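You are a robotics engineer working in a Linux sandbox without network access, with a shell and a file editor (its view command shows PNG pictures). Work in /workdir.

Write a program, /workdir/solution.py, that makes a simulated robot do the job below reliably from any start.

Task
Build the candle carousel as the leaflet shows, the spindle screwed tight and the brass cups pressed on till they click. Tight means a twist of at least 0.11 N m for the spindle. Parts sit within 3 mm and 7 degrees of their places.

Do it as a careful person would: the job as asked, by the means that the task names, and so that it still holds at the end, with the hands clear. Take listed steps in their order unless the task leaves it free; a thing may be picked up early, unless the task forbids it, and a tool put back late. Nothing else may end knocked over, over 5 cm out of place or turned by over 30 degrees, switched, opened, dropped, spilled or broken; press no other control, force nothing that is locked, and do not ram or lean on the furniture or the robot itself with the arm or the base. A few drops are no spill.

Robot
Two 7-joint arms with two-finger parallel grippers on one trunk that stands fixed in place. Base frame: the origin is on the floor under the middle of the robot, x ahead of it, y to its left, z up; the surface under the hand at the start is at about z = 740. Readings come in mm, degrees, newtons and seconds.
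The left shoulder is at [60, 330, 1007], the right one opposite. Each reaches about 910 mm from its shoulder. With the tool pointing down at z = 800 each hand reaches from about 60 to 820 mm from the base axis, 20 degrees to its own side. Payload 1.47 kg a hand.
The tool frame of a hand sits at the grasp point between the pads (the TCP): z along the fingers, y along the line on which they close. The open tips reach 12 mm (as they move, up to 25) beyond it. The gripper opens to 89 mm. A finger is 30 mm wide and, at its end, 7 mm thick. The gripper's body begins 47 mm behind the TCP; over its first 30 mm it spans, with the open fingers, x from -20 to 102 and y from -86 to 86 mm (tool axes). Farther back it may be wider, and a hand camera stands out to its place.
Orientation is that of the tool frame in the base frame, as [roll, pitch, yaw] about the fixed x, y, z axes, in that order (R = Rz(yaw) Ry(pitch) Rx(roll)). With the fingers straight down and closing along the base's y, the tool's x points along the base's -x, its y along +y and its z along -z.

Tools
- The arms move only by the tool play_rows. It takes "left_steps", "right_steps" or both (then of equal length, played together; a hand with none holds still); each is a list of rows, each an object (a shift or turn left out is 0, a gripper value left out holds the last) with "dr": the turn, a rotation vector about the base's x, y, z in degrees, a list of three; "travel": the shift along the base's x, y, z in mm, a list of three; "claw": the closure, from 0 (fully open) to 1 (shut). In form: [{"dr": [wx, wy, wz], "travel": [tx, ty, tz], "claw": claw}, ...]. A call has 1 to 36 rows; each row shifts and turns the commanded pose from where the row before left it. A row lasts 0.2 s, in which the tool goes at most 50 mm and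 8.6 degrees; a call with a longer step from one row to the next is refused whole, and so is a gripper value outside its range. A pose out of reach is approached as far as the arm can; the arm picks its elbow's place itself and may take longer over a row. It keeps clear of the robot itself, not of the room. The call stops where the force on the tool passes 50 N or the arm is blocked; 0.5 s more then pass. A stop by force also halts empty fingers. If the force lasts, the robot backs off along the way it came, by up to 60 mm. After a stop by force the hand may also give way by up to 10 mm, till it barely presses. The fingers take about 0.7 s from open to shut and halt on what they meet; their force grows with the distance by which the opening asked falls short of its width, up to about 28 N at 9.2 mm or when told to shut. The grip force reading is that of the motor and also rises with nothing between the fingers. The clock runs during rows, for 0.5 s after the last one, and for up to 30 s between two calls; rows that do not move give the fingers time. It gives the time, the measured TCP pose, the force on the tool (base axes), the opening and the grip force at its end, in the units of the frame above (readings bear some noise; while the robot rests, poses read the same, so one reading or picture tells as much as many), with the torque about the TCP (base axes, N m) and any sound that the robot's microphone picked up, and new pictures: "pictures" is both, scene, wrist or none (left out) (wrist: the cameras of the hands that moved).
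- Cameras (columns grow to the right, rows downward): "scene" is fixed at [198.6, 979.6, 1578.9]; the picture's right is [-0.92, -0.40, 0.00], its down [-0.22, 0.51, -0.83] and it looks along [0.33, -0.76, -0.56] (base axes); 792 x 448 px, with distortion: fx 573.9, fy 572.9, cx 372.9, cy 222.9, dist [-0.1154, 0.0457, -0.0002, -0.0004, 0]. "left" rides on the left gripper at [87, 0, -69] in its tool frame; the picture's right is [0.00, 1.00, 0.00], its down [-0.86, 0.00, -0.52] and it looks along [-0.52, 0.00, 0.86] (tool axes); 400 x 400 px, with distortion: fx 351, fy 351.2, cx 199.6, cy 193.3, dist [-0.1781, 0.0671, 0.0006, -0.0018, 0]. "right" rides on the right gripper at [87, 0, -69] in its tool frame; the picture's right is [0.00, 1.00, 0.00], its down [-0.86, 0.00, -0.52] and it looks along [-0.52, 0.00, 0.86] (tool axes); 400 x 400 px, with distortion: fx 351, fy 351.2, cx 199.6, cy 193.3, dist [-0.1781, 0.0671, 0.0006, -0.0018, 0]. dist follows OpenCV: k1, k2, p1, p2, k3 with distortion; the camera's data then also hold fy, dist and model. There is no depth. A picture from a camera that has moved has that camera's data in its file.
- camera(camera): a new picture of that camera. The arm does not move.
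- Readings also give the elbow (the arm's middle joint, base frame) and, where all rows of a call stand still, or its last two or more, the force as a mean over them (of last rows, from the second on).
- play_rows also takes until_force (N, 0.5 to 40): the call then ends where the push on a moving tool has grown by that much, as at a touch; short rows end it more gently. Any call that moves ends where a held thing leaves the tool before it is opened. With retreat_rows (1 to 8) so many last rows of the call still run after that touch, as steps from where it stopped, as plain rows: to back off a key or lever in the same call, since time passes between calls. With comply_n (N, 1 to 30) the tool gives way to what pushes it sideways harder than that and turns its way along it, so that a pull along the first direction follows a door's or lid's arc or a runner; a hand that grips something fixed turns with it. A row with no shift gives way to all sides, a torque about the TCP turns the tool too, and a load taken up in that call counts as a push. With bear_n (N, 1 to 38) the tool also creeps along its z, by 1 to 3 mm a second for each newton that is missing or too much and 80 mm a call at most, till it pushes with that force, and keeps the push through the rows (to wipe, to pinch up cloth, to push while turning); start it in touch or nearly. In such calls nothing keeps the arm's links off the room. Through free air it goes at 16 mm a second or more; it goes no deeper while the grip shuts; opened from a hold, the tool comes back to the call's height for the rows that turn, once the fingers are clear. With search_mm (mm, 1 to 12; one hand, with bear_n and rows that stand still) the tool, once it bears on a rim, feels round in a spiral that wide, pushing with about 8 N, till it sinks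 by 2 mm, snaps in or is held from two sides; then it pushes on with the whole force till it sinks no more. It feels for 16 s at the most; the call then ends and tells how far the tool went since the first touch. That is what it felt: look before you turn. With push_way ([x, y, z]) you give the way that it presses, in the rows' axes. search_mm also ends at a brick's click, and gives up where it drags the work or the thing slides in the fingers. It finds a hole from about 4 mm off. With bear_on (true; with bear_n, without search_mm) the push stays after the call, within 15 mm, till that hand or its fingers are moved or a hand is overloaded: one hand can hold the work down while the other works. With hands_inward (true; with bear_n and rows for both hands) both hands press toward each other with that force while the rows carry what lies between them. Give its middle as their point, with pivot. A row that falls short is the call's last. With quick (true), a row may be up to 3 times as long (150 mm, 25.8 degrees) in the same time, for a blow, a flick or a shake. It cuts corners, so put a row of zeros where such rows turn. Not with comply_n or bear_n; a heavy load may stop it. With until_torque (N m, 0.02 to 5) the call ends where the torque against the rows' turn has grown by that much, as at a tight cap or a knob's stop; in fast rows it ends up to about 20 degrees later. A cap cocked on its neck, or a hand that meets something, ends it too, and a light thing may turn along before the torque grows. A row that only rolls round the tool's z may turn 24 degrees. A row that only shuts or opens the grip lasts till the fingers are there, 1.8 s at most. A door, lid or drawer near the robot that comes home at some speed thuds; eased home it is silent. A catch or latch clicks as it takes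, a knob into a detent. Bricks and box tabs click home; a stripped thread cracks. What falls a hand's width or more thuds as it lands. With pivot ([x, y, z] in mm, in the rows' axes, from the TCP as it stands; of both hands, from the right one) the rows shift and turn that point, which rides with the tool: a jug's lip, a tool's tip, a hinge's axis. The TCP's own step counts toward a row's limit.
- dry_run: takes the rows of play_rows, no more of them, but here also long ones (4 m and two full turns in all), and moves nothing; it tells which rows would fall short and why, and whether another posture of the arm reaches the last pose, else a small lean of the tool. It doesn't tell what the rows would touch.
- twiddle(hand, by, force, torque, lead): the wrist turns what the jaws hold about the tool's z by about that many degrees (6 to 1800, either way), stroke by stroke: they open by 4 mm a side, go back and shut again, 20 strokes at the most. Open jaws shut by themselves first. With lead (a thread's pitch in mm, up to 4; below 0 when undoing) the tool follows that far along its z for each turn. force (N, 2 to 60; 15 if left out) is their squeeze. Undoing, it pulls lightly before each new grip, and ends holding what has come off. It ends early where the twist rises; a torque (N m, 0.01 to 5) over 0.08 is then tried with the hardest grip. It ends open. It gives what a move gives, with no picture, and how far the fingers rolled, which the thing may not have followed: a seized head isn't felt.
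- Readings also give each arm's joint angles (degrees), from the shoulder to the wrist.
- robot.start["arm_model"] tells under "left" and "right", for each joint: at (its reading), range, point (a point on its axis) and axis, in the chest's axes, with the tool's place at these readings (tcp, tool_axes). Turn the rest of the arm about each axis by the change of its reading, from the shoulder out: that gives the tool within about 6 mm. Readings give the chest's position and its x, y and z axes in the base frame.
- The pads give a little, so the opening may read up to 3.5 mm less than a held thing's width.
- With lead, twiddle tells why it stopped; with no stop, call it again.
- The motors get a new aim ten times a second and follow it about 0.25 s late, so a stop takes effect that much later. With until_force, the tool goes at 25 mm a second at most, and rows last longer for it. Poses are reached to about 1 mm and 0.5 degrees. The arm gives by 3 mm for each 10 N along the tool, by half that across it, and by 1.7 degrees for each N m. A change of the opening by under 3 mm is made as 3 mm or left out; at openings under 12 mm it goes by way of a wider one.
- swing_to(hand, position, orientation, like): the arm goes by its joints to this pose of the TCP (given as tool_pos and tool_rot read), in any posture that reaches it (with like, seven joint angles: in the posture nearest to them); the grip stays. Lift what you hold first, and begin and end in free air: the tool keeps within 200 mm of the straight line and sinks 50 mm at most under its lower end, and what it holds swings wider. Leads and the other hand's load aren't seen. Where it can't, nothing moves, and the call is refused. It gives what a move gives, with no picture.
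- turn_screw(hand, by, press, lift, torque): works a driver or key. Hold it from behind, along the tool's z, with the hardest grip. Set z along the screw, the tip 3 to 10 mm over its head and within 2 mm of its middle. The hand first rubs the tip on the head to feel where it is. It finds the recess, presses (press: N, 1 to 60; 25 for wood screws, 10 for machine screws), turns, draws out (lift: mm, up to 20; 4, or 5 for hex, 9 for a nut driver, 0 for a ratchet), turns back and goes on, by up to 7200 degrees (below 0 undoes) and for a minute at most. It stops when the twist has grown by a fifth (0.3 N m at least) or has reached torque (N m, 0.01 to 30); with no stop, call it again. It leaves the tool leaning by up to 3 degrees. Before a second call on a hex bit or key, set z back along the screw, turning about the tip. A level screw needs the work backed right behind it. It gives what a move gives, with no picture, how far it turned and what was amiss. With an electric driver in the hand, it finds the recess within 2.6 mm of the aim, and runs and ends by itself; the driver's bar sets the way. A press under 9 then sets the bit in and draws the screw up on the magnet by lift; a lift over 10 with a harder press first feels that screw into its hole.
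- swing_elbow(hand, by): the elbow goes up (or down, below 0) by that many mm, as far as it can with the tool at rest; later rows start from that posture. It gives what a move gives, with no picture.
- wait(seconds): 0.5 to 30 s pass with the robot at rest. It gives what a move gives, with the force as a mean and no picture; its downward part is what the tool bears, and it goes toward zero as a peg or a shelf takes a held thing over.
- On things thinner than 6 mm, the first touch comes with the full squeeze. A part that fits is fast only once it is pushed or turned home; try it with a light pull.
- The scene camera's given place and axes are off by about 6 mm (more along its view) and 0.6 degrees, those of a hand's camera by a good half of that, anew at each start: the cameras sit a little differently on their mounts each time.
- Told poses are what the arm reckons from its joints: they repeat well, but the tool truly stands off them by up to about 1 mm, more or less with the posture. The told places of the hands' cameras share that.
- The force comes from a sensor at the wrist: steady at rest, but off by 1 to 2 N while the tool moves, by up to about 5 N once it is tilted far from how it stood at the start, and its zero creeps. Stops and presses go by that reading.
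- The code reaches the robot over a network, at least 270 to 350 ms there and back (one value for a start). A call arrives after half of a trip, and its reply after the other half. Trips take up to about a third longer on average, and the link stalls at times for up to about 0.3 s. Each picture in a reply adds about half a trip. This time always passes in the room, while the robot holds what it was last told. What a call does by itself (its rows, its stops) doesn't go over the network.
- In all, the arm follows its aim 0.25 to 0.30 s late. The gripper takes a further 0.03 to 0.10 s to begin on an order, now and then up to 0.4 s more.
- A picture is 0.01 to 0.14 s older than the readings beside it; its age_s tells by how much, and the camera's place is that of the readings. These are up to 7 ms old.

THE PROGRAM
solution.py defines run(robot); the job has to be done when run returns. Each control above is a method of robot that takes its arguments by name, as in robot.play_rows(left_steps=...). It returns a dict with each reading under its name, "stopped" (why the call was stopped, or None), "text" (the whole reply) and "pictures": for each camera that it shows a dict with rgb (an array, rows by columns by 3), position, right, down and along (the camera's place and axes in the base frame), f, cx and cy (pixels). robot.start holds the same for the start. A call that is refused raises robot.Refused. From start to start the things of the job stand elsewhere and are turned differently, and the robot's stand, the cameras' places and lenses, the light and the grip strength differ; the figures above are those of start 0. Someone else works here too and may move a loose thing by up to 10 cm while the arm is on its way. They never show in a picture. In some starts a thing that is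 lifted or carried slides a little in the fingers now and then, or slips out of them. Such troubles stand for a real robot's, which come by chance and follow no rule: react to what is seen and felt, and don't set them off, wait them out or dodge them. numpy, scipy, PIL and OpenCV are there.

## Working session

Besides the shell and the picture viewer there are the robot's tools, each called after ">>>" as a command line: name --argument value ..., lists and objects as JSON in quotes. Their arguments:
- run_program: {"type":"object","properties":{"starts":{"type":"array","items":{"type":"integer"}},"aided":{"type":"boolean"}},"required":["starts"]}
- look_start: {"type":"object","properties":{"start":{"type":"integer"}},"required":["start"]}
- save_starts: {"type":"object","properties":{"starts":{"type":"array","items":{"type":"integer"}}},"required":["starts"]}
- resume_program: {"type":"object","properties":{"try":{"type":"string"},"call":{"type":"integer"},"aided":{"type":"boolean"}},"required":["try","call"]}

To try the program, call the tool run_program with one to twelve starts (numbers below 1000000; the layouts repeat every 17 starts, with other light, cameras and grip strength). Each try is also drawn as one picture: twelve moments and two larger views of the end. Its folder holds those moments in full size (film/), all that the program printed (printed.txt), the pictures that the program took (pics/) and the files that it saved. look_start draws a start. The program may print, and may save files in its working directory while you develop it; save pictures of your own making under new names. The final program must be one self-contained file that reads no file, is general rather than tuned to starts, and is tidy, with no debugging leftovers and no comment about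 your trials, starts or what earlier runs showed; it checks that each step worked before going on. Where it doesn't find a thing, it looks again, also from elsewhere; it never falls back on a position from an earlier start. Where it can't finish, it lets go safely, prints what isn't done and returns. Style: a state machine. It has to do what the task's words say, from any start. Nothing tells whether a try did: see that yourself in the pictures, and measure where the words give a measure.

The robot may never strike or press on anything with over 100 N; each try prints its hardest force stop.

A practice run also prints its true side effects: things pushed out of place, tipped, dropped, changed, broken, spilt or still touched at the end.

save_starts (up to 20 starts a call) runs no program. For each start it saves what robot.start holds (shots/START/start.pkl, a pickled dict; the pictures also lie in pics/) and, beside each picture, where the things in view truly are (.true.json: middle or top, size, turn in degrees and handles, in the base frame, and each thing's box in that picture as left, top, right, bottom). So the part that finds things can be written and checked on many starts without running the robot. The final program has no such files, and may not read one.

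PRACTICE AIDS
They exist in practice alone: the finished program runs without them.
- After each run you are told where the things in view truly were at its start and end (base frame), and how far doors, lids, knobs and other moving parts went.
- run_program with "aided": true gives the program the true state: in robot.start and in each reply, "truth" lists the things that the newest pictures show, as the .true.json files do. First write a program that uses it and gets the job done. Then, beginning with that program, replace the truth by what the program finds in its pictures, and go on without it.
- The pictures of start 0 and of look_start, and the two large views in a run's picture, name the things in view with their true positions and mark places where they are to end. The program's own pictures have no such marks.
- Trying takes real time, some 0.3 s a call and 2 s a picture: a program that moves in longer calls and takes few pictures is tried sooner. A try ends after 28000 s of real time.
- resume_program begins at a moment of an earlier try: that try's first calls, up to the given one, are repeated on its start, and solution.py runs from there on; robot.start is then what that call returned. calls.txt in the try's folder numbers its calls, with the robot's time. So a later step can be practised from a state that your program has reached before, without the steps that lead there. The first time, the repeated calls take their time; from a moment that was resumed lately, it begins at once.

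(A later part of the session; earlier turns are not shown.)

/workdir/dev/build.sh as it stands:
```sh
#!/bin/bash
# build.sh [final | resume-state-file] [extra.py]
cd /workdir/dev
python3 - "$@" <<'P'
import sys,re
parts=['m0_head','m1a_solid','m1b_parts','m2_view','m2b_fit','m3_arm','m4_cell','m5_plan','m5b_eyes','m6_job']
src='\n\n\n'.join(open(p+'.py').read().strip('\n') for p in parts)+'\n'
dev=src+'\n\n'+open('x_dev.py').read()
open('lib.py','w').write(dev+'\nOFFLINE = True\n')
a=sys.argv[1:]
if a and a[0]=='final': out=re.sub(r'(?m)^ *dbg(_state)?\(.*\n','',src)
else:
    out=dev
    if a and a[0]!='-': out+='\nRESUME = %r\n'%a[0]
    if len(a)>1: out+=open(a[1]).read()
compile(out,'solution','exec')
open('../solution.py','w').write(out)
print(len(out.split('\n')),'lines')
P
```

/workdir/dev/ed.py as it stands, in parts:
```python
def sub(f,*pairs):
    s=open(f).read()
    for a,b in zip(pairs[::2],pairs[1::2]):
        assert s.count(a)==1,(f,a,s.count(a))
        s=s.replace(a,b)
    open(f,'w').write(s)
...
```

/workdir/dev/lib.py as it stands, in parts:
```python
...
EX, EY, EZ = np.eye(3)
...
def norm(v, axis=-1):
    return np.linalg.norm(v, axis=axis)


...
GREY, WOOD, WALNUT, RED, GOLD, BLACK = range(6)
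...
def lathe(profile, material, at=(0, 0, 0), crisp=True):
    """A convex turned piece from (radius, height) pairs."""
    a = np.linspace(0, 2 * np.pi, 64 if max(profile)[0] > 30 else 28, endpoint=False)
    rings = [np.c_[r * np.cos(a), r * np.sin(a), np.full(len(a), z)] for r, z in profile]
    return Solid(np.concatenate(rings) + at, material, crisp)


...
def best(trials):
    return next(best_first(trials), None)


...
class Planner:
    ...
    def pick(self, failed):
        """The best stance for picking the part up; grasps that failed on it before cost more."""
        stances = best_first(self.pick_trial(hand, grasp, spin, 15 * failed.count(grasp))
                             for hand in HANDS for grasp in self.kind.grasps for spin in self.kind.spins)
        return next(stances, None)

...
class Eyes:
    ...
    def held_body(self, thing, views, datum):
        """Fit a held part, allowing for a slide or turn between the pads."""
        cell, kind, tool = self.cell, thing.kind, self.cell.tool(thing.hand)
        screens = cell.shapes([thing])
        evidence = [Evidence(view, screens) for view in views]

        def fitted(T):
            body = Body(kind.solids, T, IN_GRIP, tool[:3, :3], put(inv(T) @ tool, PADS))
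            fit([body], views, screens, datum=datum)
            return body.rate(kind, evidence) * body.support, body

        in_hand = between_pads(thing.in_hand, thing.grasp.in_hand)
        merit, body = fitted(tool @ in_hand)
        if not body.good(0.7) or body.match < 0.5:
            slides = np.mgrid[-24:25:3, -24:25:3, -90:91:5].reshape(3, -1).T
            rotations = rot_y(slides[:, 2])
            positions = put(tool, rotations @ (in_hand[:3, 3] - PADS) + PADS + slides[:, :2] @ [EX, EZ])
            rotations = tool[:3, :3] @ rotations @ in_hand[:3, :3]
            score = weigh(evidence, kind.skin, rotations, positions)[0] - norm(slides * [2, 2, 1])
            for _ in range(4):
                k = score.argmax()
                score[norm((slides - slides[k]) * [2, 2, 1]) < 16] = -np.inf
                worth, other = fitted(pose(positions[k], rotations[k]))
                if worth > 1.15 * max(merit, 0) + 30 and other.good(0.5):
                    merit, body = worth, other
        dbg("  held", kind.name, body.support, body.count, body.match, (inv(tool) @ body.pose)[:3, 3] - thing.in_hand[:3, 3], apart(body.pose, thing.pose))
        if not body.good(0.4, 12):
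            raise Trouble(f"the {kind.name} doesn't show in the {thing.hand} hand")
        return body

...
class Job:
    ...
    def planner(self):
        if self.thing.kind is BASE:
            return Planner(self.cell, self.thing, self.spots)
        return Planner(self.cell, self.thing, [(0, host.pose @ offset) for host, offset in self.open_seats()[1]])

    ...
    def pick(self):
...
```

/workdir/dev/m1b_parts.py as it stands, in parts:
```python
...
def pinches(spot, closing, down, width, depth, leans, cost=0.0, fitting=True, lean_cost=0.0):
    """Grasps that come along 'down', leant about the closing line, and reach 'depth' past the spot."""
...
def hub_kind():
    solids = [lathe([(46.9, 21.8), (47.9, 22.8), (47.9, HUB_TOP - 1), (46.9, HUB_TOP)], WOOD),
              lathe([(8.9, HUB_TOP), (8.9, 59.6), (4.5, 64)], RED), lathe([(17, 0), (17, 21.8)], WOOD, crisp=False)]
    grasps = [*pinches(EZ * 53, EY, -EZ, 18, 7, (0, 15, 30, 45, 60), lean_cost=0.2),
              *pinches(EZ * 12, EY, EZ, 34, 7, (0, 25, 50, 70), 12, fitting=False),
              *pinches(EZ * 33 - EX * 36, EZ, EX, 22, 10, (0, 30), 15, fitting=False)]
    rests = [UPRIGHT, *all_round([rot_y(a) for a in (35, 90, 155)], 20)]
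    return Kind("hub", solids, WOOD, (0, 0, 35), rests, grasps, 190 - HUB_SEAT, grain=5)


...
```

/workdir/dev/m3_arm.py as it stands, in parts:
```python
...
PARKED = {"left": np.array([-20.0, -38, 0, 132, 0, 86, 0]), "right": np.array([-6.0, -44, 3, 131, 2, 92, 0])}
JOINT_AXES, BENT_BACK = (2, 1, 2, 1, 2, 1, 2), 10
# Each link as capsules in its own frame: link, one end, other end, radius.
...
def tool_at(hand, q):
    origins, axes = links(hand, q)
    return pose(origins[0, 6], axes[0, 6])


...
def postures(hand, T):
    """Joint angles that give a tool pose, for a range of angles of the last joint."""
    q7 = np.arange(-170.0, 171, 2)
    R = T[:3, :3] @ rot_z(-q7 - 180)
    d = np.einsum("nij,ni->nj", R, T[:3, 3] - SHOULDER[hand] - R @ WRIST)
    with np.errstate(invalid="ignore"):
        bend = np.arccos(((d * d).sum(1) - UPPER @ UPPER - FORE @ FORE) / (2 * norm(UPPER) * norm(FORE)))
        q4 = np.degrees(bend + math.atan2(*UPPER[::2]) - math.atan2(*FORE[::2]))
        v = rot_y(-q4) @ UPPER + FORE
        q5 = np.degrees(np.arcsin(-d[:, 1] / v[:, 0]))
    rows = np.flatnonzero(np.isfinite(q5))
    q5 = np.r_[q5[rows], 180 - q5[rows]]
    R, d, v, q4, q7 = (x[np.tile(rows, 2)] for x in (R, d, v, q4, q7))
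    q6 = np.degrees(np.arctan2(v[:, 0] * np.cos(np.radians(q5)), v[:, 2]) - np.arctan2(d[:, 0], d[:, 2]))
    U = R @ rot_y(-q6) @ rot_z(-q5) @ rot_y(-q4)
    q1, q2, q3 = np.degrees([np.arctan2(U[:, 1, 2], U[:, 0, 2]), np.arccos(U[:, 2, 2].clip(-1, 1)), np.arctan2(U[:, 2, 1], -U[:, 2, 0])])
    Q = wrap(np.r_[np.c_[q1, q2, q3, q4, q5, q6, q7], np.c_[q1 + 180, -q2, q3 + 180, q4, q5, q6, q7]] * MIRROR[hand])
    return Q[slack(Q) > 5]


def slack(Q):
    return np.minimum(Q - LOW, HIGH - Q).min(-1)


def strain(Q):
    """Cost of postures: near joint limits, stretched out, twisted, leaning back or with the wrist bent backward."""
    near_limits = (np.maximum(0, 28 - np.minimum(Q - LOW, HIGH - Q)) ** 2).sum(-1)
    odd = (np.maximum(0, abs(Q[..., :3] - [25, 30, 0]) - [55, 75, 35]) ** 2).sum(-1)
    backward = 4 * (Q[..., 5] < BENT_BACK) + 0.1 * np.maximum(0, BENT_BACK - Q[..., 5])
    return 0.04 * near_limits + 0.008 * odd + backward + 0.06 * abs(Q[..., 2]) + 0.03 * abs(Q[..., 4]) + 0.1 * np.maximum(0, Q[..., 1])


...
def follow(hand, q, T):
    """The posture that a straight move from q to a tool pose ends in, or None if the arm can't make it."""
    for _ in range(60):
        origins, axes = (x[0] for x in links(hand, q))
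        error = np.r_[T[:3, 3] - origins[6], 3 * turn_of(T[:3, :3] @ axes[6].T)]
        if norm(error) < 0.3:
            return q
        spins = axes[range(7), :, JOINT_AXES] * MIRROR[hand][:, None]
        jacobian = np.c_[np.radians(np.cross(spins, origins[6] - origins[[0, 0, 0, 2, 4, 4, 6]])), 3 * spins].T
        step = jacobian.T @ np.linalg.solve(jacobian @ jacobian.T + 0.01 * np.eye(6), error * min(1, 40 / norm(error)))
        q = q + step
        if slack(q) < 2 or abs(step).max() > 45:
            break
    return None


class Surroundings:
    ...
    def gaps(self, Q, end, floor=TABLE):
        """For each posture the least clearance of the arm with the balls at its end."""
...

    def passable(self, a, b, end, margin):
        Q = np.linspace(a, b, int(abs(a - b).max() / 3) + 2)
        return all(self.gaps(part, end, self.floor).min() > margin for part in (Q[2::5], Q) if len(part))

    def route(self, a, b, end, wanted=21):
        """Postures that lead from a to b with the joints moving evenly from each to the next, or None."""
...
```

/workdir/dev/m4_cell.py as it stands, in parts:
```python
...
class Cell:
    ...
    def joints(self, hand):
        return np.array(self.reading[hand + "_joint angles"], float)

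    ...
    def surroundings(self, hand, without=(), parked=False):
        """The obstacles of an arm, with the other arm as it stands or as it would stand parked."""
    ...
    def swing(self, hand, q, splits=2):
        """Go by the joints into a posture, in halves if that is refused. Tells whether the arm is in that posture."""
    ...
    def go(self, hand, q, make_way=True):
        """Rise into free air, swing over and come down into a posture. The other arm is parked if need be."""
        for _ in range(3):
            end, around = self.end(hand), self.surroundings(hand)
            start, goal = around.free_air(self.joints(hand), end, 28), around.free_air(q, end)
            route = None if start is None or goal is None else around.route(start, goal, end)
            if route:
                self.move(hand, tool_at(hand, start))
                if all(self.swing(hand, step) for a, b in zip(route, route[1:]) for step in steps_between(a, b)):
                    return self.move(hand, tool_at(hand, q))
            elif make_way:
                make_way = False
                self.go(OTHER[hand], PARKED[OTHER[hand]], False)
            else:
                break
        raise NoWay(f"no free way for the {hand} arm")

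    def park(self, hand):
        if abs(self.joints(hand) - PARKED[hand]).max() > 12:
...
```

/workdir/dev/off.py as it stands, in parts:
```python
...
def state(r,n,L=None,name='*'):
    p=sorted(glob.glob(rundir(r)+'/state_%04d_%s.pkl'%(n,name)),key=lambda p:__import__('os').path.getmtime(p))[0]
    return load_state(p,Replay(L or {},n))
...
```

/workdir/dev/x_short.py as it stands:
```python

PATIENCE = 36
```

View /workdir/view/a.png

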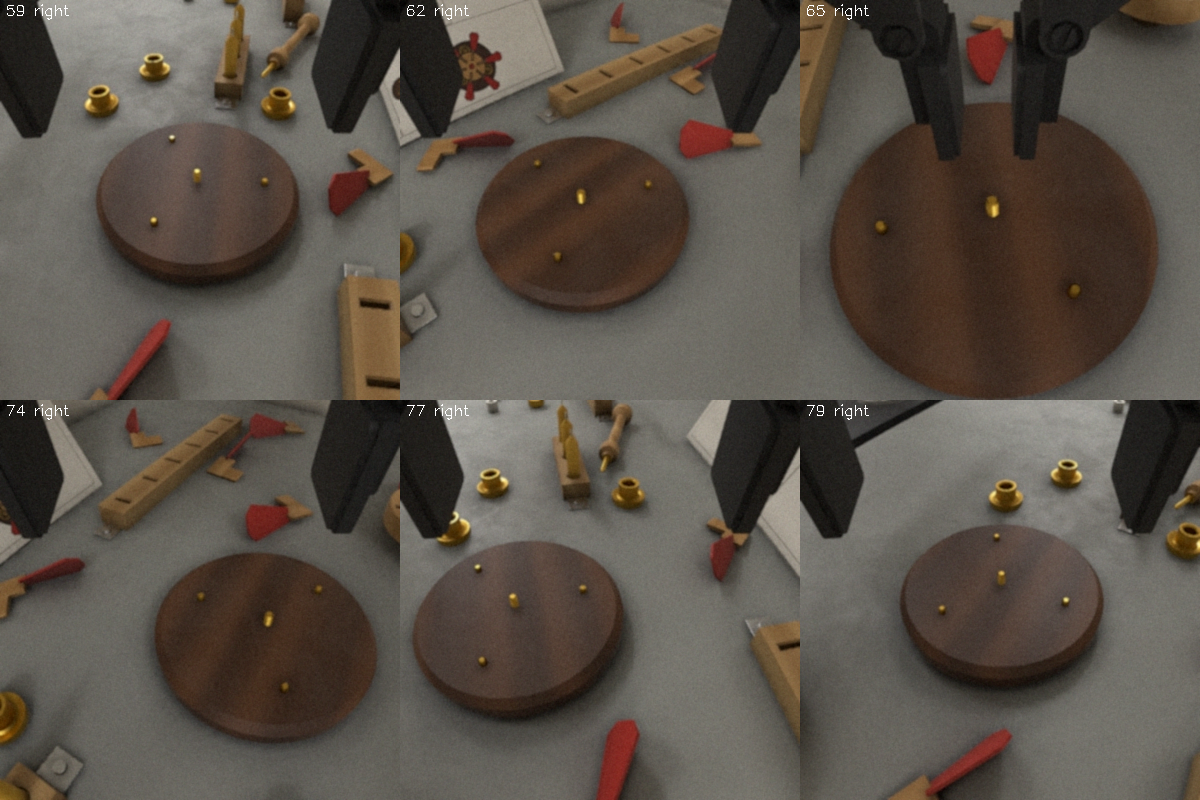

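```bash
cd /workdir/dev; cat ed.py; grep -h "shut\|shut to" ../runs/022_start37/dbg.txt ../runs/022_start49/dbg.txt | grep " 34 " | head; cat > e.py <<'E'
from ed import *
sub('m1b_parts.py','lathe([(17, 0), (17, 21.8)], WOOD, crisp=False)','lathe([(15.5, 0), (15.5, 21.8)], WOOD, crisp=False)',
    'pinches(EZ * 12, EY, EZ, 34, 7,','pinches(EZ * 12, EY, EZ, 30, 7,')
sub('m3_arm.py','''    return Q[slack(Q) > 5]
''','''    return Q[(slack(Q) > 5) & (Q[:, 3] > STRETCHED)]
''',
'''JOINT_AXES, BENT_BACK = (2, 1, 2, 1, 2, 1, 2), 10''','''JOINT_AXES, BENT_BACK, STRETCHED = (2, 1, 2, 1, 2, 1, 2), 10, 31''',
'''    odd = (np.maximum(0, abs(Q[..., :3] - [25, 30, 0]) - [55, 75, 35]) ** 2).sum(-1)
''','''    near_limits += np.maximum(0, 48 - Q[..., 3]) ** 2
    odd = (np.maximum(0, abs(Q[..., :3] - [25, 30, 0]) - [55, 75, 35]) ** 2).sum(-1)
''',
'''    def passable(self''','''    def way_up(self, q, end):
        """Where no straight way leads into free air: the posture there that the joints reach best from q, or None."""
        rng = np.random.default_rng(2)
        Q = q + rng.normal(0, 1, (900, 7)) * rng.choice([4, 8, 16], (900, 1))
        Q = Q[(slack(Q) > 8) & (Q[:, 3] > STRETCHED)]
        Q = Q[self.gaps(Q, end, self.floor) > 14]
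        costs = [norm(raised - q) - 8 * min(self.gaps(np.linspace(q, raised, 16), end).min(), 10) for raised in Q]
        return Q[np.argmin(costs)] if costs else None

    def passable(self''')
sub('m4_cell.py','''            route = None if start is None or goal is None else around.route(start, goal, end)
            if route:
''','''            route = None if start is None or goal is None else around.route(start, goal, end)
            if start is None and not make_way:
                self.wriggle_free(hand, around.way_up(self.joints(hand), end))
            elif route:
''')
E

```

```text
def sub(f,*pairs):
    s=open(f).read()
    for a,b in zip(pairs[::2],pairs[1::2]):
        assert s.count(a)==1,(f,a,s.count(a))
        s=s.replace(a,b)
    open(f,'w').write(s)
def between(f,a,b,new):
    s=open(f).read(); i=s.index(a); j=s.index(b,i) if b else len(s)
    open(f,'w').write(s[:i]+new+s[j:])
  shut 29.1 34 27.7 [-0.10 -0.60 0.20]
<run_path>.Trouble: the left hand shut to 29 mm on a width of 34 mm
  shut 29.1 34 28.4 [0.00 0.20 -0.60]
<run_path>.Trouble: the right hand shut to 29 mm on a width of 34 mm
  shut 29.4 34 27.9 [0.20 0.40 0.30]
<run_path>.Trouble: the right hand shut to 29 mm on a width of 34 mm
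  shut 27.6 34 27.8 [0.30 -1.00 0.40]
<run_path>.Trouble: the left hand shut to 28 mm on a width of 34 mm
  shut 27.9 34 28.1 [0.10 -1.30 0.30]
<run_path>.Trouble: the left hand shut to 28 mm on a width of 34 mm
```

```bash
cd /workdir/dev; cat > e.py <<'E'
from ed import *
sub('m1b_parts.py','lathe([(17, 0), (17, 21.8)], WOOD, crisp=False)','lathe([(15.5, 0), (15.5, 21.8)], WOOD, crisp=False)',
    'pinches(EZ * 12, EY, EZ, 34, 7,','pinches(EZ * 12, EY, EZ, 30, 7,')
sub('m3_arm.py','''    return Q[slack(Q) > 5]
''','''    return Q[(slack(Q) > 5) & (Q[:, 3] > STRETCHED)]
''',
'''JOINT_AXES, BENT_BACK = (2, 1, 2, 1, 2, 1, 2), 10''','''JOINT_AXES, BENT_BACK, STRETCHED = (2, 1, 2, 1, 2, 1, 2), 10, 31''',
'''    odd = (np.maximum(0, abs(Q[..., :3] - [25, 30, 0]) - [55, 75, 35]) ** 2).sum(-1)
''','''    near_limits += np.maximum(0, 48 - Q[..., 3]) ** 2
    odd = (np.maximum(0, abs(Q[..., :3] - [25, 30, 0]) - [55, 75, 35]) ** 2).sum(-1)
''',
'''        if slack(q) < 2 or abs(step).max() > 45:''','''        if slack(q) < 2 or q[3] < STRETCHED - 4 or abs(step).max() > 45:''',
'''    def passable(self''','''    def way_up(self, q, end):
        """For an arm with no straight way into free air: the posture there that its joints reach best."""
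        rng = np.random.default_rng(2)
        Q = q + rng.normal(0, 1, (900, 7)) * rng.choice([4, 8, 16], (900, 1))
        Q = Q[(slack(Q) > 8) & (Q[:, 3] > STRETCHED)]
        Q = Q[np.argsort(norm(Q - q) + 20 * np.maximum(0, 16 - self.gaps(Q, end, self.floor)))[:60]]
        return min(Q, key=lambda p: norm(p - q) - 8 * min(self.gaps(np.linspace(q, p, 16)[1:], end).min(), 20))

    def passable(self''')
sub('m4_cell.py','''        for _ in range(3):
            end, around = self.end(hand)''','''        for _ in range(4):
            end, around = self.end(hand)''',
'''            else:
                break
        raise NoWay''','''            elif start is None:
                self.swing(hand, around.way_up(self.joints(hand), end))
            else:
                break
        raise NoWay''')
E
python3 e.py; ./build.sh - x_short.py; cat > t14.py <<'E'
from off import *
job,st=state((22,48),462,name='bring')
cell=job.cell; hand='right'
q=cell.joints(hand); end=cell.end(hand); around=cell.surroundings(hand)
t=time.time(); p=around.way_up(q,end); print(time.time()-t,p.round(), (p-q).round(), tool_at(hand,p)[:3,3]-tool_at(hand,q)[:3,3], around.gaps(np.linspace(q,p,10),end).round(), around.gaps(p,end,around.floor))
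job,st=state((22,48),449,name='pick')
s=job.planner().pick([]); print(s and (s.hand,s.cost,s.q.round()))
E
python3 t14.py; cat regress.py; cat cover.py; tail -3 cov_*.txt
```

```text
2496 lines
0.4600381851196289 [  49.   67.  -15.   31.    3.   51. -144.] [  4. -13.  -3.   9.   5. -11.  -5.] [  6.22937443  55.27034058 134.91168557] [18. 29. 36. 39. 45. 54. 58. 54. 51. 55.] [54.74592429]
('left', np.float64(28.142442979782622), array([16., 38., -2., 99.,  2., 33., -2.]))
from off import *
import sys,io,contextlib
for d in sorted(glob.glob('/workdir/runs/%03d_start*'%int(sys.argv[1]))):
    lines=open(d+'/dbg.txt').read().split('\n'); out=[]
    for i,l in enumerate(lines):
        if l.startswith('== pick') and lines[i+1].startswith('pick '):
            n=int(l.split()[3]); old=float(lines[i+1].split()[3]); job,st=load_state(d+'/state_%04d_pick.pkl'%n,Replay({},0))
            if job.thing.spot[1]>-250: continue
            s=job.planner().pick(job.failed_on(job.thing))
            if not s or abs(s.cost-old)>12: out.append((n,job.thing.kind.name,job.thing.spot[:2].round().tolist(),old,s and round(s.cost)))
    print(d[-8:],out,flush=True)
# cover.py KIND N SEED : how often is there a grasp / a tug for random resting poses
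from off import *
import sys
name,N,seed=sys.argv[1],int(sys.argv[2]),int(sys.argv[3])
run=(20,6)
f=[p for p in sorted(glob.glob(rundir(run)+'/state_*_pick.pkl'))]
for p in (f[::-1] if name=='vane' else f):
    job,st=load_state(p,Replay({},0))
    if job.thing.kind.name==name: break
cell=job.cell; t=job.thing; kind=t.kind
cell.things=[x for x in cell.things if x.host or x.kind is BASE or x is t]; cell.unrest=0; job.setbacks=[]
rng=np.random.default_rng(seed); R0=cell.room.pose.copy()
att={'vane':FLAT,'spindle':[rot_y(91.3)],'cup':[UPRIGHT,OVERTURNED,rot_y(116)],'candle':[rot_y(90)],'hub':[UPRIGHT,rot_y(35),rot_y(155)]}[name]
k=0
while k<N:
    cell.room=Room(pose([rng.choice([610,660]),rng.choice([245,195,145]),TABLE]))
    a=rng.integers(len(att)); R=rot_z(rng.uniform(0,360))@att[a]
    xy=np.array([rng.uniform(350,930),rng.uniform(-600,400),0])
    T=pose(xy-R@kind.anchor*[1,1,0]+EZ*(TABLE-(kind.hull@R[2]).min()),R); t.pose=T; c=t.cloud
    others=np.concatenate([x.cloud for x in cell.things if x is not t]+[cell.room.cloud])
    near=min(cKDTree(others[:,:2]).query(c[:,:2])[0].min()-2,cell.room.gap(c).min()); reach=min(norm((t.spot-s)[:2]) for s in SHOULDER.values())
    if near<1 or reach>870 or norm((t.spot-job.base.spot)[:2])<100 or (near>35 and reach<720): continue
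    k+=1; t0=time.time(); pl=job.planner(); s=pl.pick([]); r='pick %d'%s.cost if s else 'NOPICK'
    if not s or s.cost>110:
        g=pl.tug(); r+=' tug %d w%d %s'%(g.cost,g.grasp.width,g.slide.round()[:2]) if g else ' NOTUG'
    print(name,k,'room',cell.room.pose[:2,3],'spot',t.spot[:2].round(),'att',a,'head',round(heading(R[:,0] if name=='vane' else R[:,2])),'near',round(near),'reach',round(reach),r,'%.0fs'%(time.time()-t0),flush=True)tail: option used in invalid context -- 3
```

```bash
cd /workdir/dev; ./build.sh /workdir/runs/022_start48/state_0462_bring.pkl x_short.py; (python3 cover.py vane 60 1 > cov_vane2.txt 2>&1 &) ; ls ../runs/022_start48 | head -5; head -3 cov_vane.txt
```

```text
2498 lines
calls.txt
dbg.txt
film
film.png
log0.pkl
vane 1 room [610. 195.] spot [ 900. -288.] att 1 head 52 near 78 reach 841 pick 105 1s
vane 2 room [660. 145.] spot [587. -50.] att 0 head -62 near 17 reach 597 pick 29 8s
vane 3 room [660. 245.] spot [ 649. -484.] att 1 head -11 near 8 reach 609 pick 117 tug 28 w20 [ 0. 90.] 15s
```

>>> resume_program --try "022_start48" --call 462 --aided true

```text
start 48: the program ran to its end; ended at 2296 s after 637 calls; force stops 0; side effects: none; picture: runs/023_start48/film.png
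truly, at the start (base frame, mm): carousel base middle [648.0, -83.0, 756.0], turned 14.0 degrees; beeswax candle middle [610.0, 195.0, 777.0], turned -90.0 degrees; beeswax candle middle [610.0, 145.0, 777.0], turned -90.0 degrees; beeswax candle middle [610.0, 95.0, 777.0], turned -90.0 degrees; rotor hub middle [417.0, -190.0, 772.0], turned -116.0 degrees; rotor vane middle [611.0, -248.0, 750.0], turned 54.0 degrees; rotor vane middle [484.0, -327.0, 750.0], turned -144.0 degrees; rotor vane middle [799.0, -368.0, 750.0], turned -104.0 degrees; rotor vane middle [737.0, -526.0, 750.0], turned -62.0 degrees; rotor vane middle [697.0, -290.0, 750.0], turned 75.0 degrees; rotor vane middle [698.0, -420.0, 767.0], turned -180.0 degrees; candle cup middle [674.0, 160.0, 752.0], turned 161.0 degrees; candle cup middle [530.0, 278.0, 752.0], turned 11.0 degrees; candle cup middle [486.0, 53.0, 752.0], turned -176.0 degrees; spindle middle [682.0, 70.0, 754.0], turned 33.0 degrees; wick pin middle [691.0, 341.0, 823.0], turned -90.0 degrees
truly, at the end (base frame, mm): carousel base middle [369.0, 131.0, 756.0], turned -130.0 degrees; beeswax candle middle [318.0, 112.0, 804.0], turned -43.0 degrees; beeswax candle middle [411.0, 96.0, 804.0], turned 3.0 degrees; beeswax candle middle [379.0, 185.0, 804.0], turned 149.0 degrees; rotor hub middle [369.0, 132.0, 962.0], turned -80.0 degrees; rotor vane middle [434.0, 108.0, 978.0], turned -20.0 degrees; rotor vane middle [357.0, 200.0, 978.0], turned 100.0 degrees; rotor vane middle [422.0, 176.0, 978.0], turned 40.0 degrees; rotor vane middle [304.0, 155.0, 978.0], turned 160.0 degrees; rotor vane middle [316.0, 87.0, 978.0], turned -140.0 degrees; rotor vane middle [381.0, 64.0, 978.0], turned -80.0 degrees; candle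 cup middle [318.0, 112.0, 774.0], turned 170.0 degrees; candle cup middle [411.0, 96.0, 774.0], turned 79.0 degrees; candle cup middle [379.0, 185.0, 774.0], turned -35.0 degrees; spindle middle [369.0, 131.0, 857.0], turned -91.0 degrees; spacer middle [500.0, 405.0, 750.0], turned -90.0 degrees
The carousel is built.
```

```bash
cd /workdir/dev; python3 sm.py 23 -a | cut -c1-260; grep -c . cov_vane2.txt; grep -c NOPICK cov_vane2.txt; grep NOTUG cov_vane2.txt; cat m2_view.py m2b_fit.py
```

```text
##### 023_start48 call,t,real,cpu ('1098', '2292', '1807', '195')
b A472 .. M490 t3.00 <snap> 
 candle:L506 P514 (l g5 c7.19) b A526 .. M543 t-1.47 
 candle:L549 P557 (l g5 c7.75) b A569 . M581 t-1.09 
 candle:L587 P594 (l g7 c9.45) b A605 .. M622 t-0.39 
 hub:L628 P635 (r g0 c4.66) b A646 .. M657 t17.3  S-1.83 
 vane:L665 P672 (r g28 c29.1) b H683 b A702 . b A710 .. M726 t-1.27 
 vane:L732 P737 (r g74 c26.8) b H747 b A773 .. M792 t-0.84 
 vane:L798 P804 (r g606 c114.1) b H813 PD813 
 vane:L820 P826 (l g74 c30.5) b H837 b A858 .. M877 t18.0  S-0.31 
 vane:L884 P891 (r g0 c25.6) b A902 .. M922 t0.22 
 vane:L928 P936 (r g82 c30.5) b H946 b A966 ... M990 t-0.75 
 vane:L996 P1002 (r g13 c36.6) b H1014 b A1037 .. M1054 t2.21 I1063 CS1069 CS1074 CS1081 CS1085 CS1094
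60
2
# ---------------------------------------------------------------- pictures


def ramp(x, zero, one):
    return np.clip((x - zero) / (one - zero), 0, 1)


class View:
    """One picture: where its camera stood, and how much each pixel looks like each material."""

    def __init__(self, picture, name, screens, doubt, mount=None, white=None):
        self.name, self.screens, self.doubt, self.drift = name, screens, doubt, np.zeros(3)
        axes = np.array([picture[k] for k in ("right", "down", "along")], float).T
        self.told = pose(picture["position"], Rotation.from_matrix(axes).as_matrix())
        self.place(np.eye(4) if mount is None else mount)
        self.f = np.array([picture["f"], picture.get("fy", picture["f"])], float)
        self.centre = np.array([picture["cx"], picture["cy"]], float)
        self.dist = np.array(picture.get("dist", [0] * 5), float)
        image = cv2.GaussianBlur(np.asarray(picture["rgb"], np.float32), (0, 0), 0.7)
        self.size = np.array(image.shape[1::-1])
        self.white = self.table_colour(image) if white is None else white
        image = image / self.white.astype(np.float32)
        self.image = image / np.float32(np.percentile(image[..., 1], 60))
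        self.maps = self.materials()

    def place(self, mount):
        self.pose = self.told @ mount
        self.eye = self.pose[:3, 3]

    def table_colour(self, image):
        grid = np.mgrid[4:self.size[0]:6, 4:self.size[1]:6].reshape(2, -1).T
        pixels = image[grid[:, 1], grid[:, 0]]
        spots = self.on_level(grid, TABLE)
        plain = (np.ptp(pixels, axis=1) < 0.3 * pixels.max(1)) & (pixels[:, 1] > 0.6 * np.median(pixels[:, 1]))
        table = plain & (abs(spots[:, 0] - 520) < 260) & (abs(spots[:, 1]) < 470)
        pixels = pixels[table if table.sum() > 100 else plain]
        return np.median(pixels / pixels[:, 1:2], axis=0)

    def materials(self):
        r, g, b = np.moveaxis(self.image, -1, 0)
        rich = (r - b) / (r + 0.04)
        hue = np.degrees(np.arctan2(g - b, r - g))
        tinted = ramp(rich, 0.14, 0.28) * ramp(r - b, 0.04, 0.09)
        maps = np.empty(r.shape + (6,), np.float32)
        maps[..., RED] = tinted * ramp(hue, 19, 11) * ramp(hue, -40, -25)
        maps[..., WALNUT] = tinted * ramp(hue, 12, 19) * ramp(hue, 43, 37) * ramp(rich, 0.72, 0.62)
        maps[..., WOOD] = tinted * ramp(hue, 35, 42) * ramp(hue, 80, 68) * ramp(rich, 0.68, 0.58)
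        maps[..., GOLD] = ramp(rich, 0.54, 0.66) * ramp(hue, 28, 40) * ramp(r - b, 0.06, 0.14)
        maps[..., GOLD] = np.maximum(maps[..., GOLD], tinted * ramp(hue, 66, 74) * ramp(hue, 125, 110) * ramp(g, 1.0, 1.3))
        maps[..., BLACK] = (1 - tinted) * ramp(g, 0.62, 0.45)
        maps[..., GREY] = (1 - tinted) * ramp(g, 0.3, 0.5)
        return maps

    def flat(self, points):
        """Points on the ideal picture plane, and their depths."""
        local = (points - self.eye) @ self.pose[:3, :3]
        return local[..., :2] / np.maximum(local[..., 2:], 1.0), local[..., 2]

    def distort(self, xy):
        k1, k2, p1, p2 = self.dist[:4]
        x, y = np.moveaxis(np.clip(xy, -2, 2), -1, 0)
        rr = x * x + y * y
        gain = 1 + rr * (k1 + k2 * rr)
        bent = np.stack([x * gain + 2 * p1 * x * y + p2 * (rr + 2 * x * x),
                         y * gain + 2 * p2 * x * y + p1 * (rr + 2 * y * y)], -1)
        return bent * self.f + self.centre

    def pixels(self, points):
        xy, depth = self.flat(np.asarray(points, float))
        return np.where(depth[..., None] > 10, self.distort(xy), -99.0)

    def within(self, pixels, margin=2):
        return ((pixels >= margin) & (pixels <= self.size - 1 - margin)).all(-1)

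    def directions(self, xy):
        return np.c_[xy, np.ones(len(xy))] @ self.pose[:3, :3].T

    def rays(self, pixels):
        ideal = cv2.undistortPoints(((np.reshape(pixels, (-1, 2)) - self.centre) / self.f)[:, None], np.eye(3), self.dist)
        return self.directions(ideal[:, 0])

    def on_level(self, pixels, z):
        rays = self.rays(pixels)
        return self.eye + rays * ((z - self.eye[2]) / np.minimum(rays[:, 2], -1e-3))[:, None]

    @staticmethod
    def sample(image, pixels):
        flat = pixels.reshape(-1, 2).astype(np.float32)
        rows = np.zeros((-(-len(flat) // 512) * 512, 2), np.float32)
        rows[:len(flat)] = flat
        out = cv2.remap(image, rows.reshape(-1, 512, 2), None, cv2.INTER_LINEAR, borderMode=cv2.BORDER_REPLICATE)
        return out.reshape(len(rows), -1)[:len(flat)].reshape(pixels.shape[:-1] + image.shape[2:])

    def shows(self, points, screens):
        """Which of the points lie in the picture with nothing in front of them."""
        flat = points.reshape(-1, 3)
        clear = cast(self.eye, self.screens + screens, flat - self.eye)[0] > 1
        return (clear & self.within(self.pixels(flat))).reshape(points.shape[:-1])

    def outline(self, solids, T, screens, spacing=4.0):
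        """Visible points where a model's material ends: model points, picture normals, materials, origins."""
        found = []
        for index, solid in enumerate(solids):
            xy, depth = self.flat(put(T, solid.corners))
            if not solid.crisp or depth.min() < 12:
                continue
            a = cv2.convexHull(xy.astype(np.float32) * 1000, returnPoints=False)[:, 0]
            b = np.roll(a, -1)
            side = xy[b] - xy[a]
            ends = np.cumsum(norm(side) * self.f[0])
            marks = np.arange(0.5, max(8, min(150, int(ends[-1] / spacing))))
            marks *= ends[-1] / len(marks)
            k = np.searchsorted(ends, marks)
            share = 1 - (ends[k] - marks) / (norm(side[k]) * self.f[0])
            normal = unit(side[k][:, ::-1] * [1, -1])
            normal *= np.sign((normal * (xy[a[k]] - xy.mean(0))).sum(1))[:, None]
            points = solid.corners[a[k]] + share[:, None] * (solid.corners[b[k]] - solid.corners[a[k]])
            found.append(np.c_[points, normal, np.full(len(k), solid.material), np.full(len(k), index), a[k], b[k], share])
        if not found:
            return np.zeros((0, 10))
        found = np.concatenate(found)
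        found = found[self.within(self.pixels(put(T, found[:, :3])), 4)]
        xy = self.flat(put(T, found[:, :3]))[0]
        step = found[:, 3:5] / self.f[0]
        shapes = [(solids, T)] + list(screens)
        inner = cast(self.eye, shapes, self.directions(xy - 0.3 * step))
        outer = cast(self.eye, shapes, self.directions(xy + 2.0 * step))
        depth = self.flat(put(T, found[:, :3]))[1]
        clear = (outer[0] > depth - 1) | (outer[2] < len(solids))
        return found[(inner[2] == found[:, 6]) & (outer[1] != found[:, 5]) & clear]

    def edges(self, outline, T, reach):
        """For each outline point, the offset (pixels) to the matching edge in the picture, or nan."""
        steps = np.arange(-reach - 3, reach + 3.1, 0.5)
        xy = self.flat(put(T, outline[:, :3]))[0]
        pixels = self.distort(xy[:, None] + outline[:, None, 3:5] * steps[None, :, None] / self.f[0])
        colour = self.sample(self.image, pixels) @ np.array([[1, 0, 0.12], [-1, 1, 0.12], [0, -1, 0.12]])
        member = np.zeros(pixels.shape[:2])
        for material in np.unique(outline[:, 5]).astype(int):
            rows = outline[:, 5] == material
            member[rows] = self.sample(np.ascontiguousarray(self.maps[..., material]), pixels[rows])
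        slope = norm(np.roll(colour, 1, 1) - np.roll(colour, -1, 1))
        inside = np.maximum(np.roll(member, 2, 1), np.roll(member, 4, 1))
        fall = np.clip(inside - np.minimum(np.roll(member, -3, 1), np.roll(member, -5, 1)), 0, 1)
        peak = (slope >= np.roll(slope, 1, 1)) & (slope > np.roll(slope, -1, 1)) & (abs(steps) <= reach)
        merit = np.sqrt(slope) * fall * peak * (fall > 0.3) * self.within(pixels) * np.exp(-0.5 * (steps / reach) ** 2)
        rows, k = np.arange(len(outline)), np.clip(merit.argmax(1), 1, len(steps) - 2)
        before, at, after = (slope[rows, k + d] for d in (-1, 0, 1))
        offset = steps[k] + 0.25 * (after - before) / np.maximum(2 * at - before - after, 1e-9)
        return np.where(merit[rows, k] > 0.04, offset, np.nan)

    def slopes(self, points, normals):
        """How fast points move along their picture normals (pixels per mm), as base-frame vectors."""
        xy, depth = self.flat(points)
        return np.c_[normals, -(normals * xy).sum(1)] @ self.pose[:3, :3].T * (self.f[0] / depth)[:, None]


# ---------------------------------------------------------------- fitting shapes to pictures

LOOSE = (8.0, 8.0, 8.0, 10.0, 10.0, 10.0)
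LEVEL = (8.0, 8.0, 0.6, 0.15, 0.15, 10.0)
FIXED = (1e-3,) * 6


class Body:
    """A shape whose pose is being fitted. 'spread' is the doubt about it along and about 'axes'.

    It shows in one picture only if that is named; with 'feet', the lowest of them likely touches the table.
    """

    def __init__(self, solids, T, spread=LOOSE, axes=None, pivot=None, only=None, feet=None):
        self.solids, self.pose, self.spread, self.only, self.feet = solids, T.copy(), np.array(spread, float), only, feet
        self.axes = np.eye(3) if axes is None else axes
        self.pivot = np.mean([s.middle for s in solids], axis=0) if pivot is None else pivot
        self.support, self.count, self.match, self.in_sight = 0.0, 0, 0.0, 0.0

    def good(self, support=0.6, count=15):
        return self.support >= support and self.count >= count

    def rate(self, kind, evidence):
        """Note how well the colours bear the pose out; returns the area that they confirm."""
        confirmed, self.in_sight = weigh(evidence, kind.skin, self.pose[None, :3, :3], self.pose[None, :3, 3])[:, 0]
        self.match = confirmed / max(self.in_sight, 1)
        return confirmed


def fit(bodies, views, screens=(), reaches=(10, 6, 3, 2), datum=None, mounts=None):
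    """Move the bodies till their outlines lie on the pictures' edges.

    Each picture but the datum may shift a little, since an arm stands off its told pose. With mounts
    (a pose for each hand's camera) the cameras' places on their mounts are fitted too.
    """
    names = list(mounts or ())
    first_view, first_mount = 6 * len(bodies), 6 * len(bodies) + 4 * len(views)
    spread = np.concatenate([b.spread for b in bodies] + [[1e-3 if v is datum else v.doubt] * 3 + [0.3] for v in views]
                            + [[4, 4, 4, 0.5, 0.5, 0.5]] * len(names))
    total = np.zeros(len(spread))
    for final, reach in [(False, r) for r in reaches] + [(True, 2)]:
        rows, offsets, weights, tallies = [], [], [], np.zeros((len(bodies), 2))
        for (i, body), (j, view) in itertools.product(enumerate(bodies), enumerate(views)):
            if body.only not in (None, view):
                continue
            drift = total[first_view + 4 * j:][:4]
            view.drift = drift[:3].copy()
            T = body.pose if body.only else shifted(body.pose, drift[:3])
            hiding = list(screens) + [(b.solids, shifted(b.pose, drift[:3])) for b in bodies if b is not body and not b.only]
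            outline = view.outline(body.solids, T, [] if body.only else view.screens + hiding)
            if len(outline) < 3:
                continue
            offset = view.edges(outline, T, reach) - drift[3]
            tallies[i] += (abs(offset) < 1.3).sum(), len(offset)
            outline, offset = outline[np.isfinite(offset)], offset[np.isfinite(offset)]
            points = put(T, outline[:, :3])
            slope = view.slopes(points, outline[:, 3:5])
            row = np.zeros((len(points), len(spread)))
            row[:, 6 * i:6 * i + 6] = np.c_[slope @ body.axes, np.radians(np.cross(points - put(T, body.pivot), slope)) @ body.axes]
            if not body.only:
                row[:, first_view + 4 * j:][:, :4] = np.c_[slope, np.ones(len(points))]
            if view.name in names:
                axes = view.pose[:3, :3]
                row[:, first_mount + 6 * names.index(view.name):][:, :6] = \
                    -np.c_[slope @ axes, np.radians(np.cross(points - view.eye, slope)) @ axes]
            rows.append(row)
            offsets.append(offset)
            weights.append(np.full(len(offset), 4 * min(1, 50 / max(len(offset), 1))))
        for body, (matched, count) in zip(bodies, tallies):
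            body.support, body.count = matched / max(count, 1), int(matched)
        if final or not rows:
            return
        for i, body in enumerate(bodies):
            foot = None if body.feet is None else min(put(body.pose, body.feet), key=lambda point: point[2])
            if foot is not None and foot[2] < TABLE + 1 + views[0].doubt:
                rows.append(np.zeros((1, len(spread))))
                rows[-1][0, 6 * i:6 * i + 6] = 0.5 * np.r_[EZ, np.radians(np.cross(foot - put(body.pose, body.pivot), EZ))]
                offsets.append([0.5 * (TABLE - foot[2])])
                weights.append([4 if foot[2] > TABLE - 1 else 40])
        rows, offsets, weights = np.concatenate(rows), np.concatenate(offsets), np.concatenate(weights)
        step = np.zeros(len(spread))
        for scale in (1.0, 0.6, 0.35, 0.25, 0.25):
            weighted = rows.T * (weights / (1 + ((offsets - rows @ step) / max(0.5, scale * reach)) ** 2))
            step = np.linalg.solve(weighted @ rows + np.diag(spread ** -2), weighted @ offsets - total * spread ** -2)
        total += step
        for i, body in enumerate(bodies):
            move, spin = step[6 * i:6 * i + 6].reshape(2, 3) @ body.axes.T
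            body.pose = shifted(turned(body.pose, turn(spin), put(body.pose, body.pivot)), move)
        for k, name in enumerate(names):
            move, spin = step[first_mount + 6 * k:][:6].reshape(2, 3)
            mounts[name] = mounts[name] @ pose(move, turn(spin))
        for view in views:
            if view.name in names:
                view.place(mounts[view.name])


class Evidence:
    """What speaks for and against each material at each pixel, with known things left out."""

    CELL = 3

    def __init__(self, view, known):
        self.view, self.cells = view, -(-view.size // self.CELL)[::-1]
        self.rays = view.rays((np.indices(self.cells)[::-1].reshape(2, -1).T + 0.5) * self.CELL - 0.5)
        self.depth = np.full(view.size[::-1], 1e5, np.float32)
        self.taken = np.zeros(view.maps.shape, bool)
        self.explain(view.screens + known)

    def explain(self, shapes):
        def spread(cells):
            grown = cv2.dilate(cells.reshape(*self.cells, -1).astype(np.float32), np.ones((3, 3)))
            return grown.repeat(self.CELL, 0).repeat(self.CELL, 1)[:self.view.size[1], :self.view.size[0]]

        depth, material, number = cast(self.view.eye, shapes, self.rays)
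        self.depth = np.minimum(self.depth, -spread(-np.minimum(depth, 1e5)))
        self.taken |= spread((number >= 0)[:, None] & ((material[:, None] == range(6)) | np.isin(material, (GREY, BLACK))[:, None])) > 0
        maps = self.view.maps
        self.votes = maps * np.where(self.taken, 0.5, 1.3).astype(np.float32) - 0.3 - 0.7 * maps[..., GREY:GREY + 1]
        self.free = maps * ~(self.taken | self.taken[..., WOOD:WOOD + 1])

    def seeds(self, material, height, spacing):
        """Rays through unexplained pixels of a material, about 'spacing' mm apart at that height."""
        mask = cv2.blur(np.ascontiguousarray(self.free[..., material]), (3, 3)) > 0.6
        pixels = np.argwhere(mask)[::2, ::-1].astype(float)
        if not len(pixels):
            return np.zeros((0, 3))
        spots = self.view.on_level(pixels, height)
        spots = spots[norm(spots - self.view.eye) < 1600]
        return spots[np.unique((spots / spacing).round(), axis=0, return_index=True)[1]]

    def weigh(self, surface, rotations, positions):
        """For each pose, the area (mm2) that the picture confirms less the area it denies, and the area in sight."""
        points = np.einsum("nij,kj->nki", rotations, surface[:, :3]) + positions[:, None]
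        sight = unit(np.einsum("nji,nj->ni", rotations, self.view.eye - points.mean(1)))
        area = np.maximum(sight @ surface[:, 3:6].T, 0) * surface[:, 7]
        xy, depth = self.view.flat(points)
        pixels = self.view.distort(xy)
        u, v = np.moveaxis(np.clip(pixels.round(), 0, self.view.size - 1).astype(int), -1, 0)
        area = area * self.view.within(pixels, 0) * (depth > 10) * (self.depth[v, u] > depth - 4)
        return (self.votes[v, u, surface[:, 6].astype(int)] * area).sum(1), area.sum(1)


def weigh(evidence, surface, rotations, positions):
    total = np.zeros((2, len(positions)))
    for start in range(0, len(positions), 4000):
        part = slice(start, start + 4000)
        for item in evidence:
            total[:, part] += item.weigh(surface, rotations[part], positions[part])
    return total


def polish(kind, evidence, T):
    """Random search round a pose for the best match of areas."""
    rng = np.random.default_rng(1)
    rotation, anchor = T[:3, :3], put(T, kind.anchor)
    for scale in (1.0, 0.7, 0.5, 0.35, 0.2):
        noise = rng.normal(0, scale, (160, 6)) * np.repeat([4.0, min(12, 500 / kind.reach)], 3) * (np.arange(160) > 0)[:, None]
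        rotations, anchors = turn(noise[:, 3:]) @ rotation, anchor + noise[:, :3]
        positions = anchors - rotations @ kind.anchor
        score = weigh(evidence, kind.skin, rotations, positions)[0]
        floating = (rotations[:, 2] @ kind.hull.T).min(1) + positions[:, 2] - TABLE
        score -= abs(score.max()) * np.where(floating < 0, -0.03, 0.004) * floating
        best = np.argsort(-score)[:5]
        rotation, anchor = turn(noise[best, 3:].mean(0)) @ rotation, anchors[best].mean(0)
    return pose(anchor - rotation @ kind.anchor, rotation)


def settle(kind, body, views, screens, datum=None):
    """Fit once more as standing square on the table, if the part nearly does."""
    if kind.stands and angle(body.pose[:3, 2], EZ) < 250 / kind.reach + 4 and abs(body.pose[2, 3] - TABLE) < 7:
        level = turned(body.pose, align(body.pose[:3, 2], EZ), put(body.pose, kind.anchor))
        level[2, 3] = TABLE
        square = Body(kind.solids, level, LEVEL)
        fit([square], views, screens, (6, 4, 2), datum)
        if square.support > body.support - 0.15:
            return square
    return body


def best_of(kind, evidence, screens, rotations, positions, tries):
    """Polish and fit the most promising of many resting poses; returns the body that fits best, or None."""
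    score = weigh(evidence, kind.skin, rotations, positions)[0] * np.where(kind.stands & (rotations[:, 2, 2] > 0.999), 1.25, 1)
    views, best, merit = [e.view for e in evidence], None, 0
    for _ in range(tries):
        if not len(score) or score.max() < 60:
            break
        k = score.argmax()
        anchors = positions + rotations @ kind.anchor
        alike = angle(rotations[:, :, 2], rotations[k, :, 2]) < 25
        if not kind.round:
            alike &= angle(rotations[:, :, 0], rotations[k, :, 0]) < 25
        score[alike & (norm(anchors - anchors[k]) < max(15, 0.3 * kind.reach))] = -1
        body = Body(kind.solids, polish(kind, evidence, pose(positions[k], rotations[k])), feet=kind.hull)
        fit([body], views, screens, (8, 5, 3, 2))
        body = settle(kind, body, views, screens)
        confirmed = body.rate(kind, evidence) * (1.25 if kind.stands and body.pose[2, 2] > 0.999 else 1)
        if body.good(0.45) and body.match > 0.35 and confirmed * body.support > merit:
            best, merit = body, confirmed * body.support
        if best is body and body.good(0.85, 40) and body.match > 0.75:
            break
    return best


def any_attitude(kind):
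    if kind.round:
        return np.array([align(EZ, d) for d in directions(200)])
    return np.array([align(EX, d) @ turn(EX * a) for d in directions(100) for a in range(0, 360, 22)])


def search(kind, evidence, screens, near, radius, thorough=False):
    """Look for a part that rests within 'radius' of a place. Thorough: also leaning or raised in any way."""
    spacing = max(5.0, 0.12 * min(kind.reach, 60))
    found = []
    for item in evidence:
        spots = item.seeds(kind.key, TABLE + 15, spacing)
        spots = spots[norm(spots[:, :2] - near[:2]) < radius + 30]
        if not len(spots):
            continue
        sets = [(spots, kind.rests, (0, 5) if kind.name in ("candle", "vane") else (0,))]
        if thorough:
            crowd = np.array([len(n) for n in cKDTree(spots).query_ball_point(spots, 0.45 * kind.reach)], float)
            cores = []
            while crowd.max() > 1 and len(cores) < 3:
                close = norm(spots - spots[crowd.argmax()]) < 0.45 * kind.reach
                cores.append(spots[close].mean(0))
                crowd[norm(spots - cores[-1]) < 0.7 * kind.reach] = 0
            sets.append((np.reshape(cores, (-1, 3)), any_attitude(kind), (0, 10, 22)))
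        for seeds, rotations, lifts in sets:
            seeds = seeds[np.random.default_rng(2).permutation(len(seeds))[:16000 // len(rotations)]]
            heights = TABLE - (rotations[:, 2] @ (kind.hull - kind.anchor).T).min(1)
            for lift in lifts:
                rays = seeds - item.view.eye
                anchors = item.view.eye + rays[:, None] * ((heights + lift - item.view.eye[2]) / rays[:, 2:])[..., None]
                poses = np.tile(rotations, (len(seeds), 1, 1)), (anchors - rotations @ kind.anchor).reshape(-1, 3)
                score = weigh([item], kind.skin[::2], *poses)[0] - 1e6 * (norm(anchors[..., :2] - near[:2]).ravel() > radius)
                keep = np.argsort(-score)[:400]
                found.append([p[keep[score[keep] > 0]] for p in poses])
    if not found:
        return None
    rotations, positions = (np.concatenate(p) for p in zip(*found))
    return best_of(kind, evidence, screens, rotations, positions, 8 if thorough else 4)


def colour_cue(material):
    return lambda view, pixels: view.sample(np.ascontiguousarray(view.maps[..., material]), pixels)


def slot_cue(view, pixels):
    light = view.sample(np.ascontiguousarray(view.image[..., 0]), pixels)
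    return ramp(light / np.percentile(light, 70), 0.75, 0.5)


def spun_to_marks(views, screens, T, marks, span, cue):
    """The pose, turned about its z axis by up to 'span' degrees, at which its marks show best; or None."""
    turns = np.arange(-span - 6, span + 6.1, 0.5)
    spots = put(T, np.einsum("nij,kj->nki", rot_z(turns), marks))
    total, count = np.zeros((2, len(turns)))
    for view in views:
        shown = view.shows(spots + view.drift, screens)
        if shown.any():
            cues = np.zeros(shown.shape)
            cues[shown] = cue(view, view.pixels(spots[shown] + view.drift))
            total, count = total + cues.sum(1), count + shown.sum(1)
    mean = total / (count + 3)
    top = (mean - 0.0008 * abs(turns) - (abs(turns) > span)).argmax()
    if mean[top] < np.percentile(mean, 20) + 0.2:
        return None
    peak = np.maximum(mean - 0.6 * mean[top], 0) * (abs(turns - turns[top]) < 25)
    return T @ pose(rotation=rot_z(turns @ peak / peak.sum()))
```

```bash
cd /workdir/dev; for r in 18 19 20 21 23; do for d in ../runs/0${r}_start*; do grep -H "slipped" $d/printed.txt | sed 's/..\/runs\///; s/\/printed.txt//'; done; done; awk 'length>120' m*.py | grep -v "dbg(" | wc -l; python3 -c "import black" ; python3 -c "import pyflakes"; python3 -c "import pycodestyle"
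```

```text
018_start2:hand_over: the spindle has slipped out of the fingers
018_start3:inspect: the vane has slipped out of the fingers
019_start4:hand_over: the vane has slipped out of the fingers
019_start8:pick: the vane has slipped out of the fingers
020_start16:pick: the base has slipped out of the fingers
020_start5:hand_over: the vane has slipped out of the fingers
020_start5:bring: the vane has slipped out of the fingers
020_start7:bring: the cup has slipped out of the fingers
021_start23:put_down: the vane has slipped out of the fingers
021_start27:bring: the vane has slipped out of the fingers
021_start27:hand_over: the vane has slipped out of the fingers
021_start28:pick: the cup has slipped out of the fingers
021_start28:hand_over: the vane has slipped out of the fingers
73Traceback (most recent call last):
  File "<string>", line 1, in <module>
    import black
ModuleNotFoundError: No module named 'black'
Traceback (most recent call last):
  File "<string>", line 1, in <module>
    import pyflakes
ModuleNotFoundError: No module named 'pyflakes'
Traceback (most recent call last):
  File "<string>", line 1, in <module>
    import pycodestyle
ModuleNotFoundError: No module named 'pycodestyle'
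```

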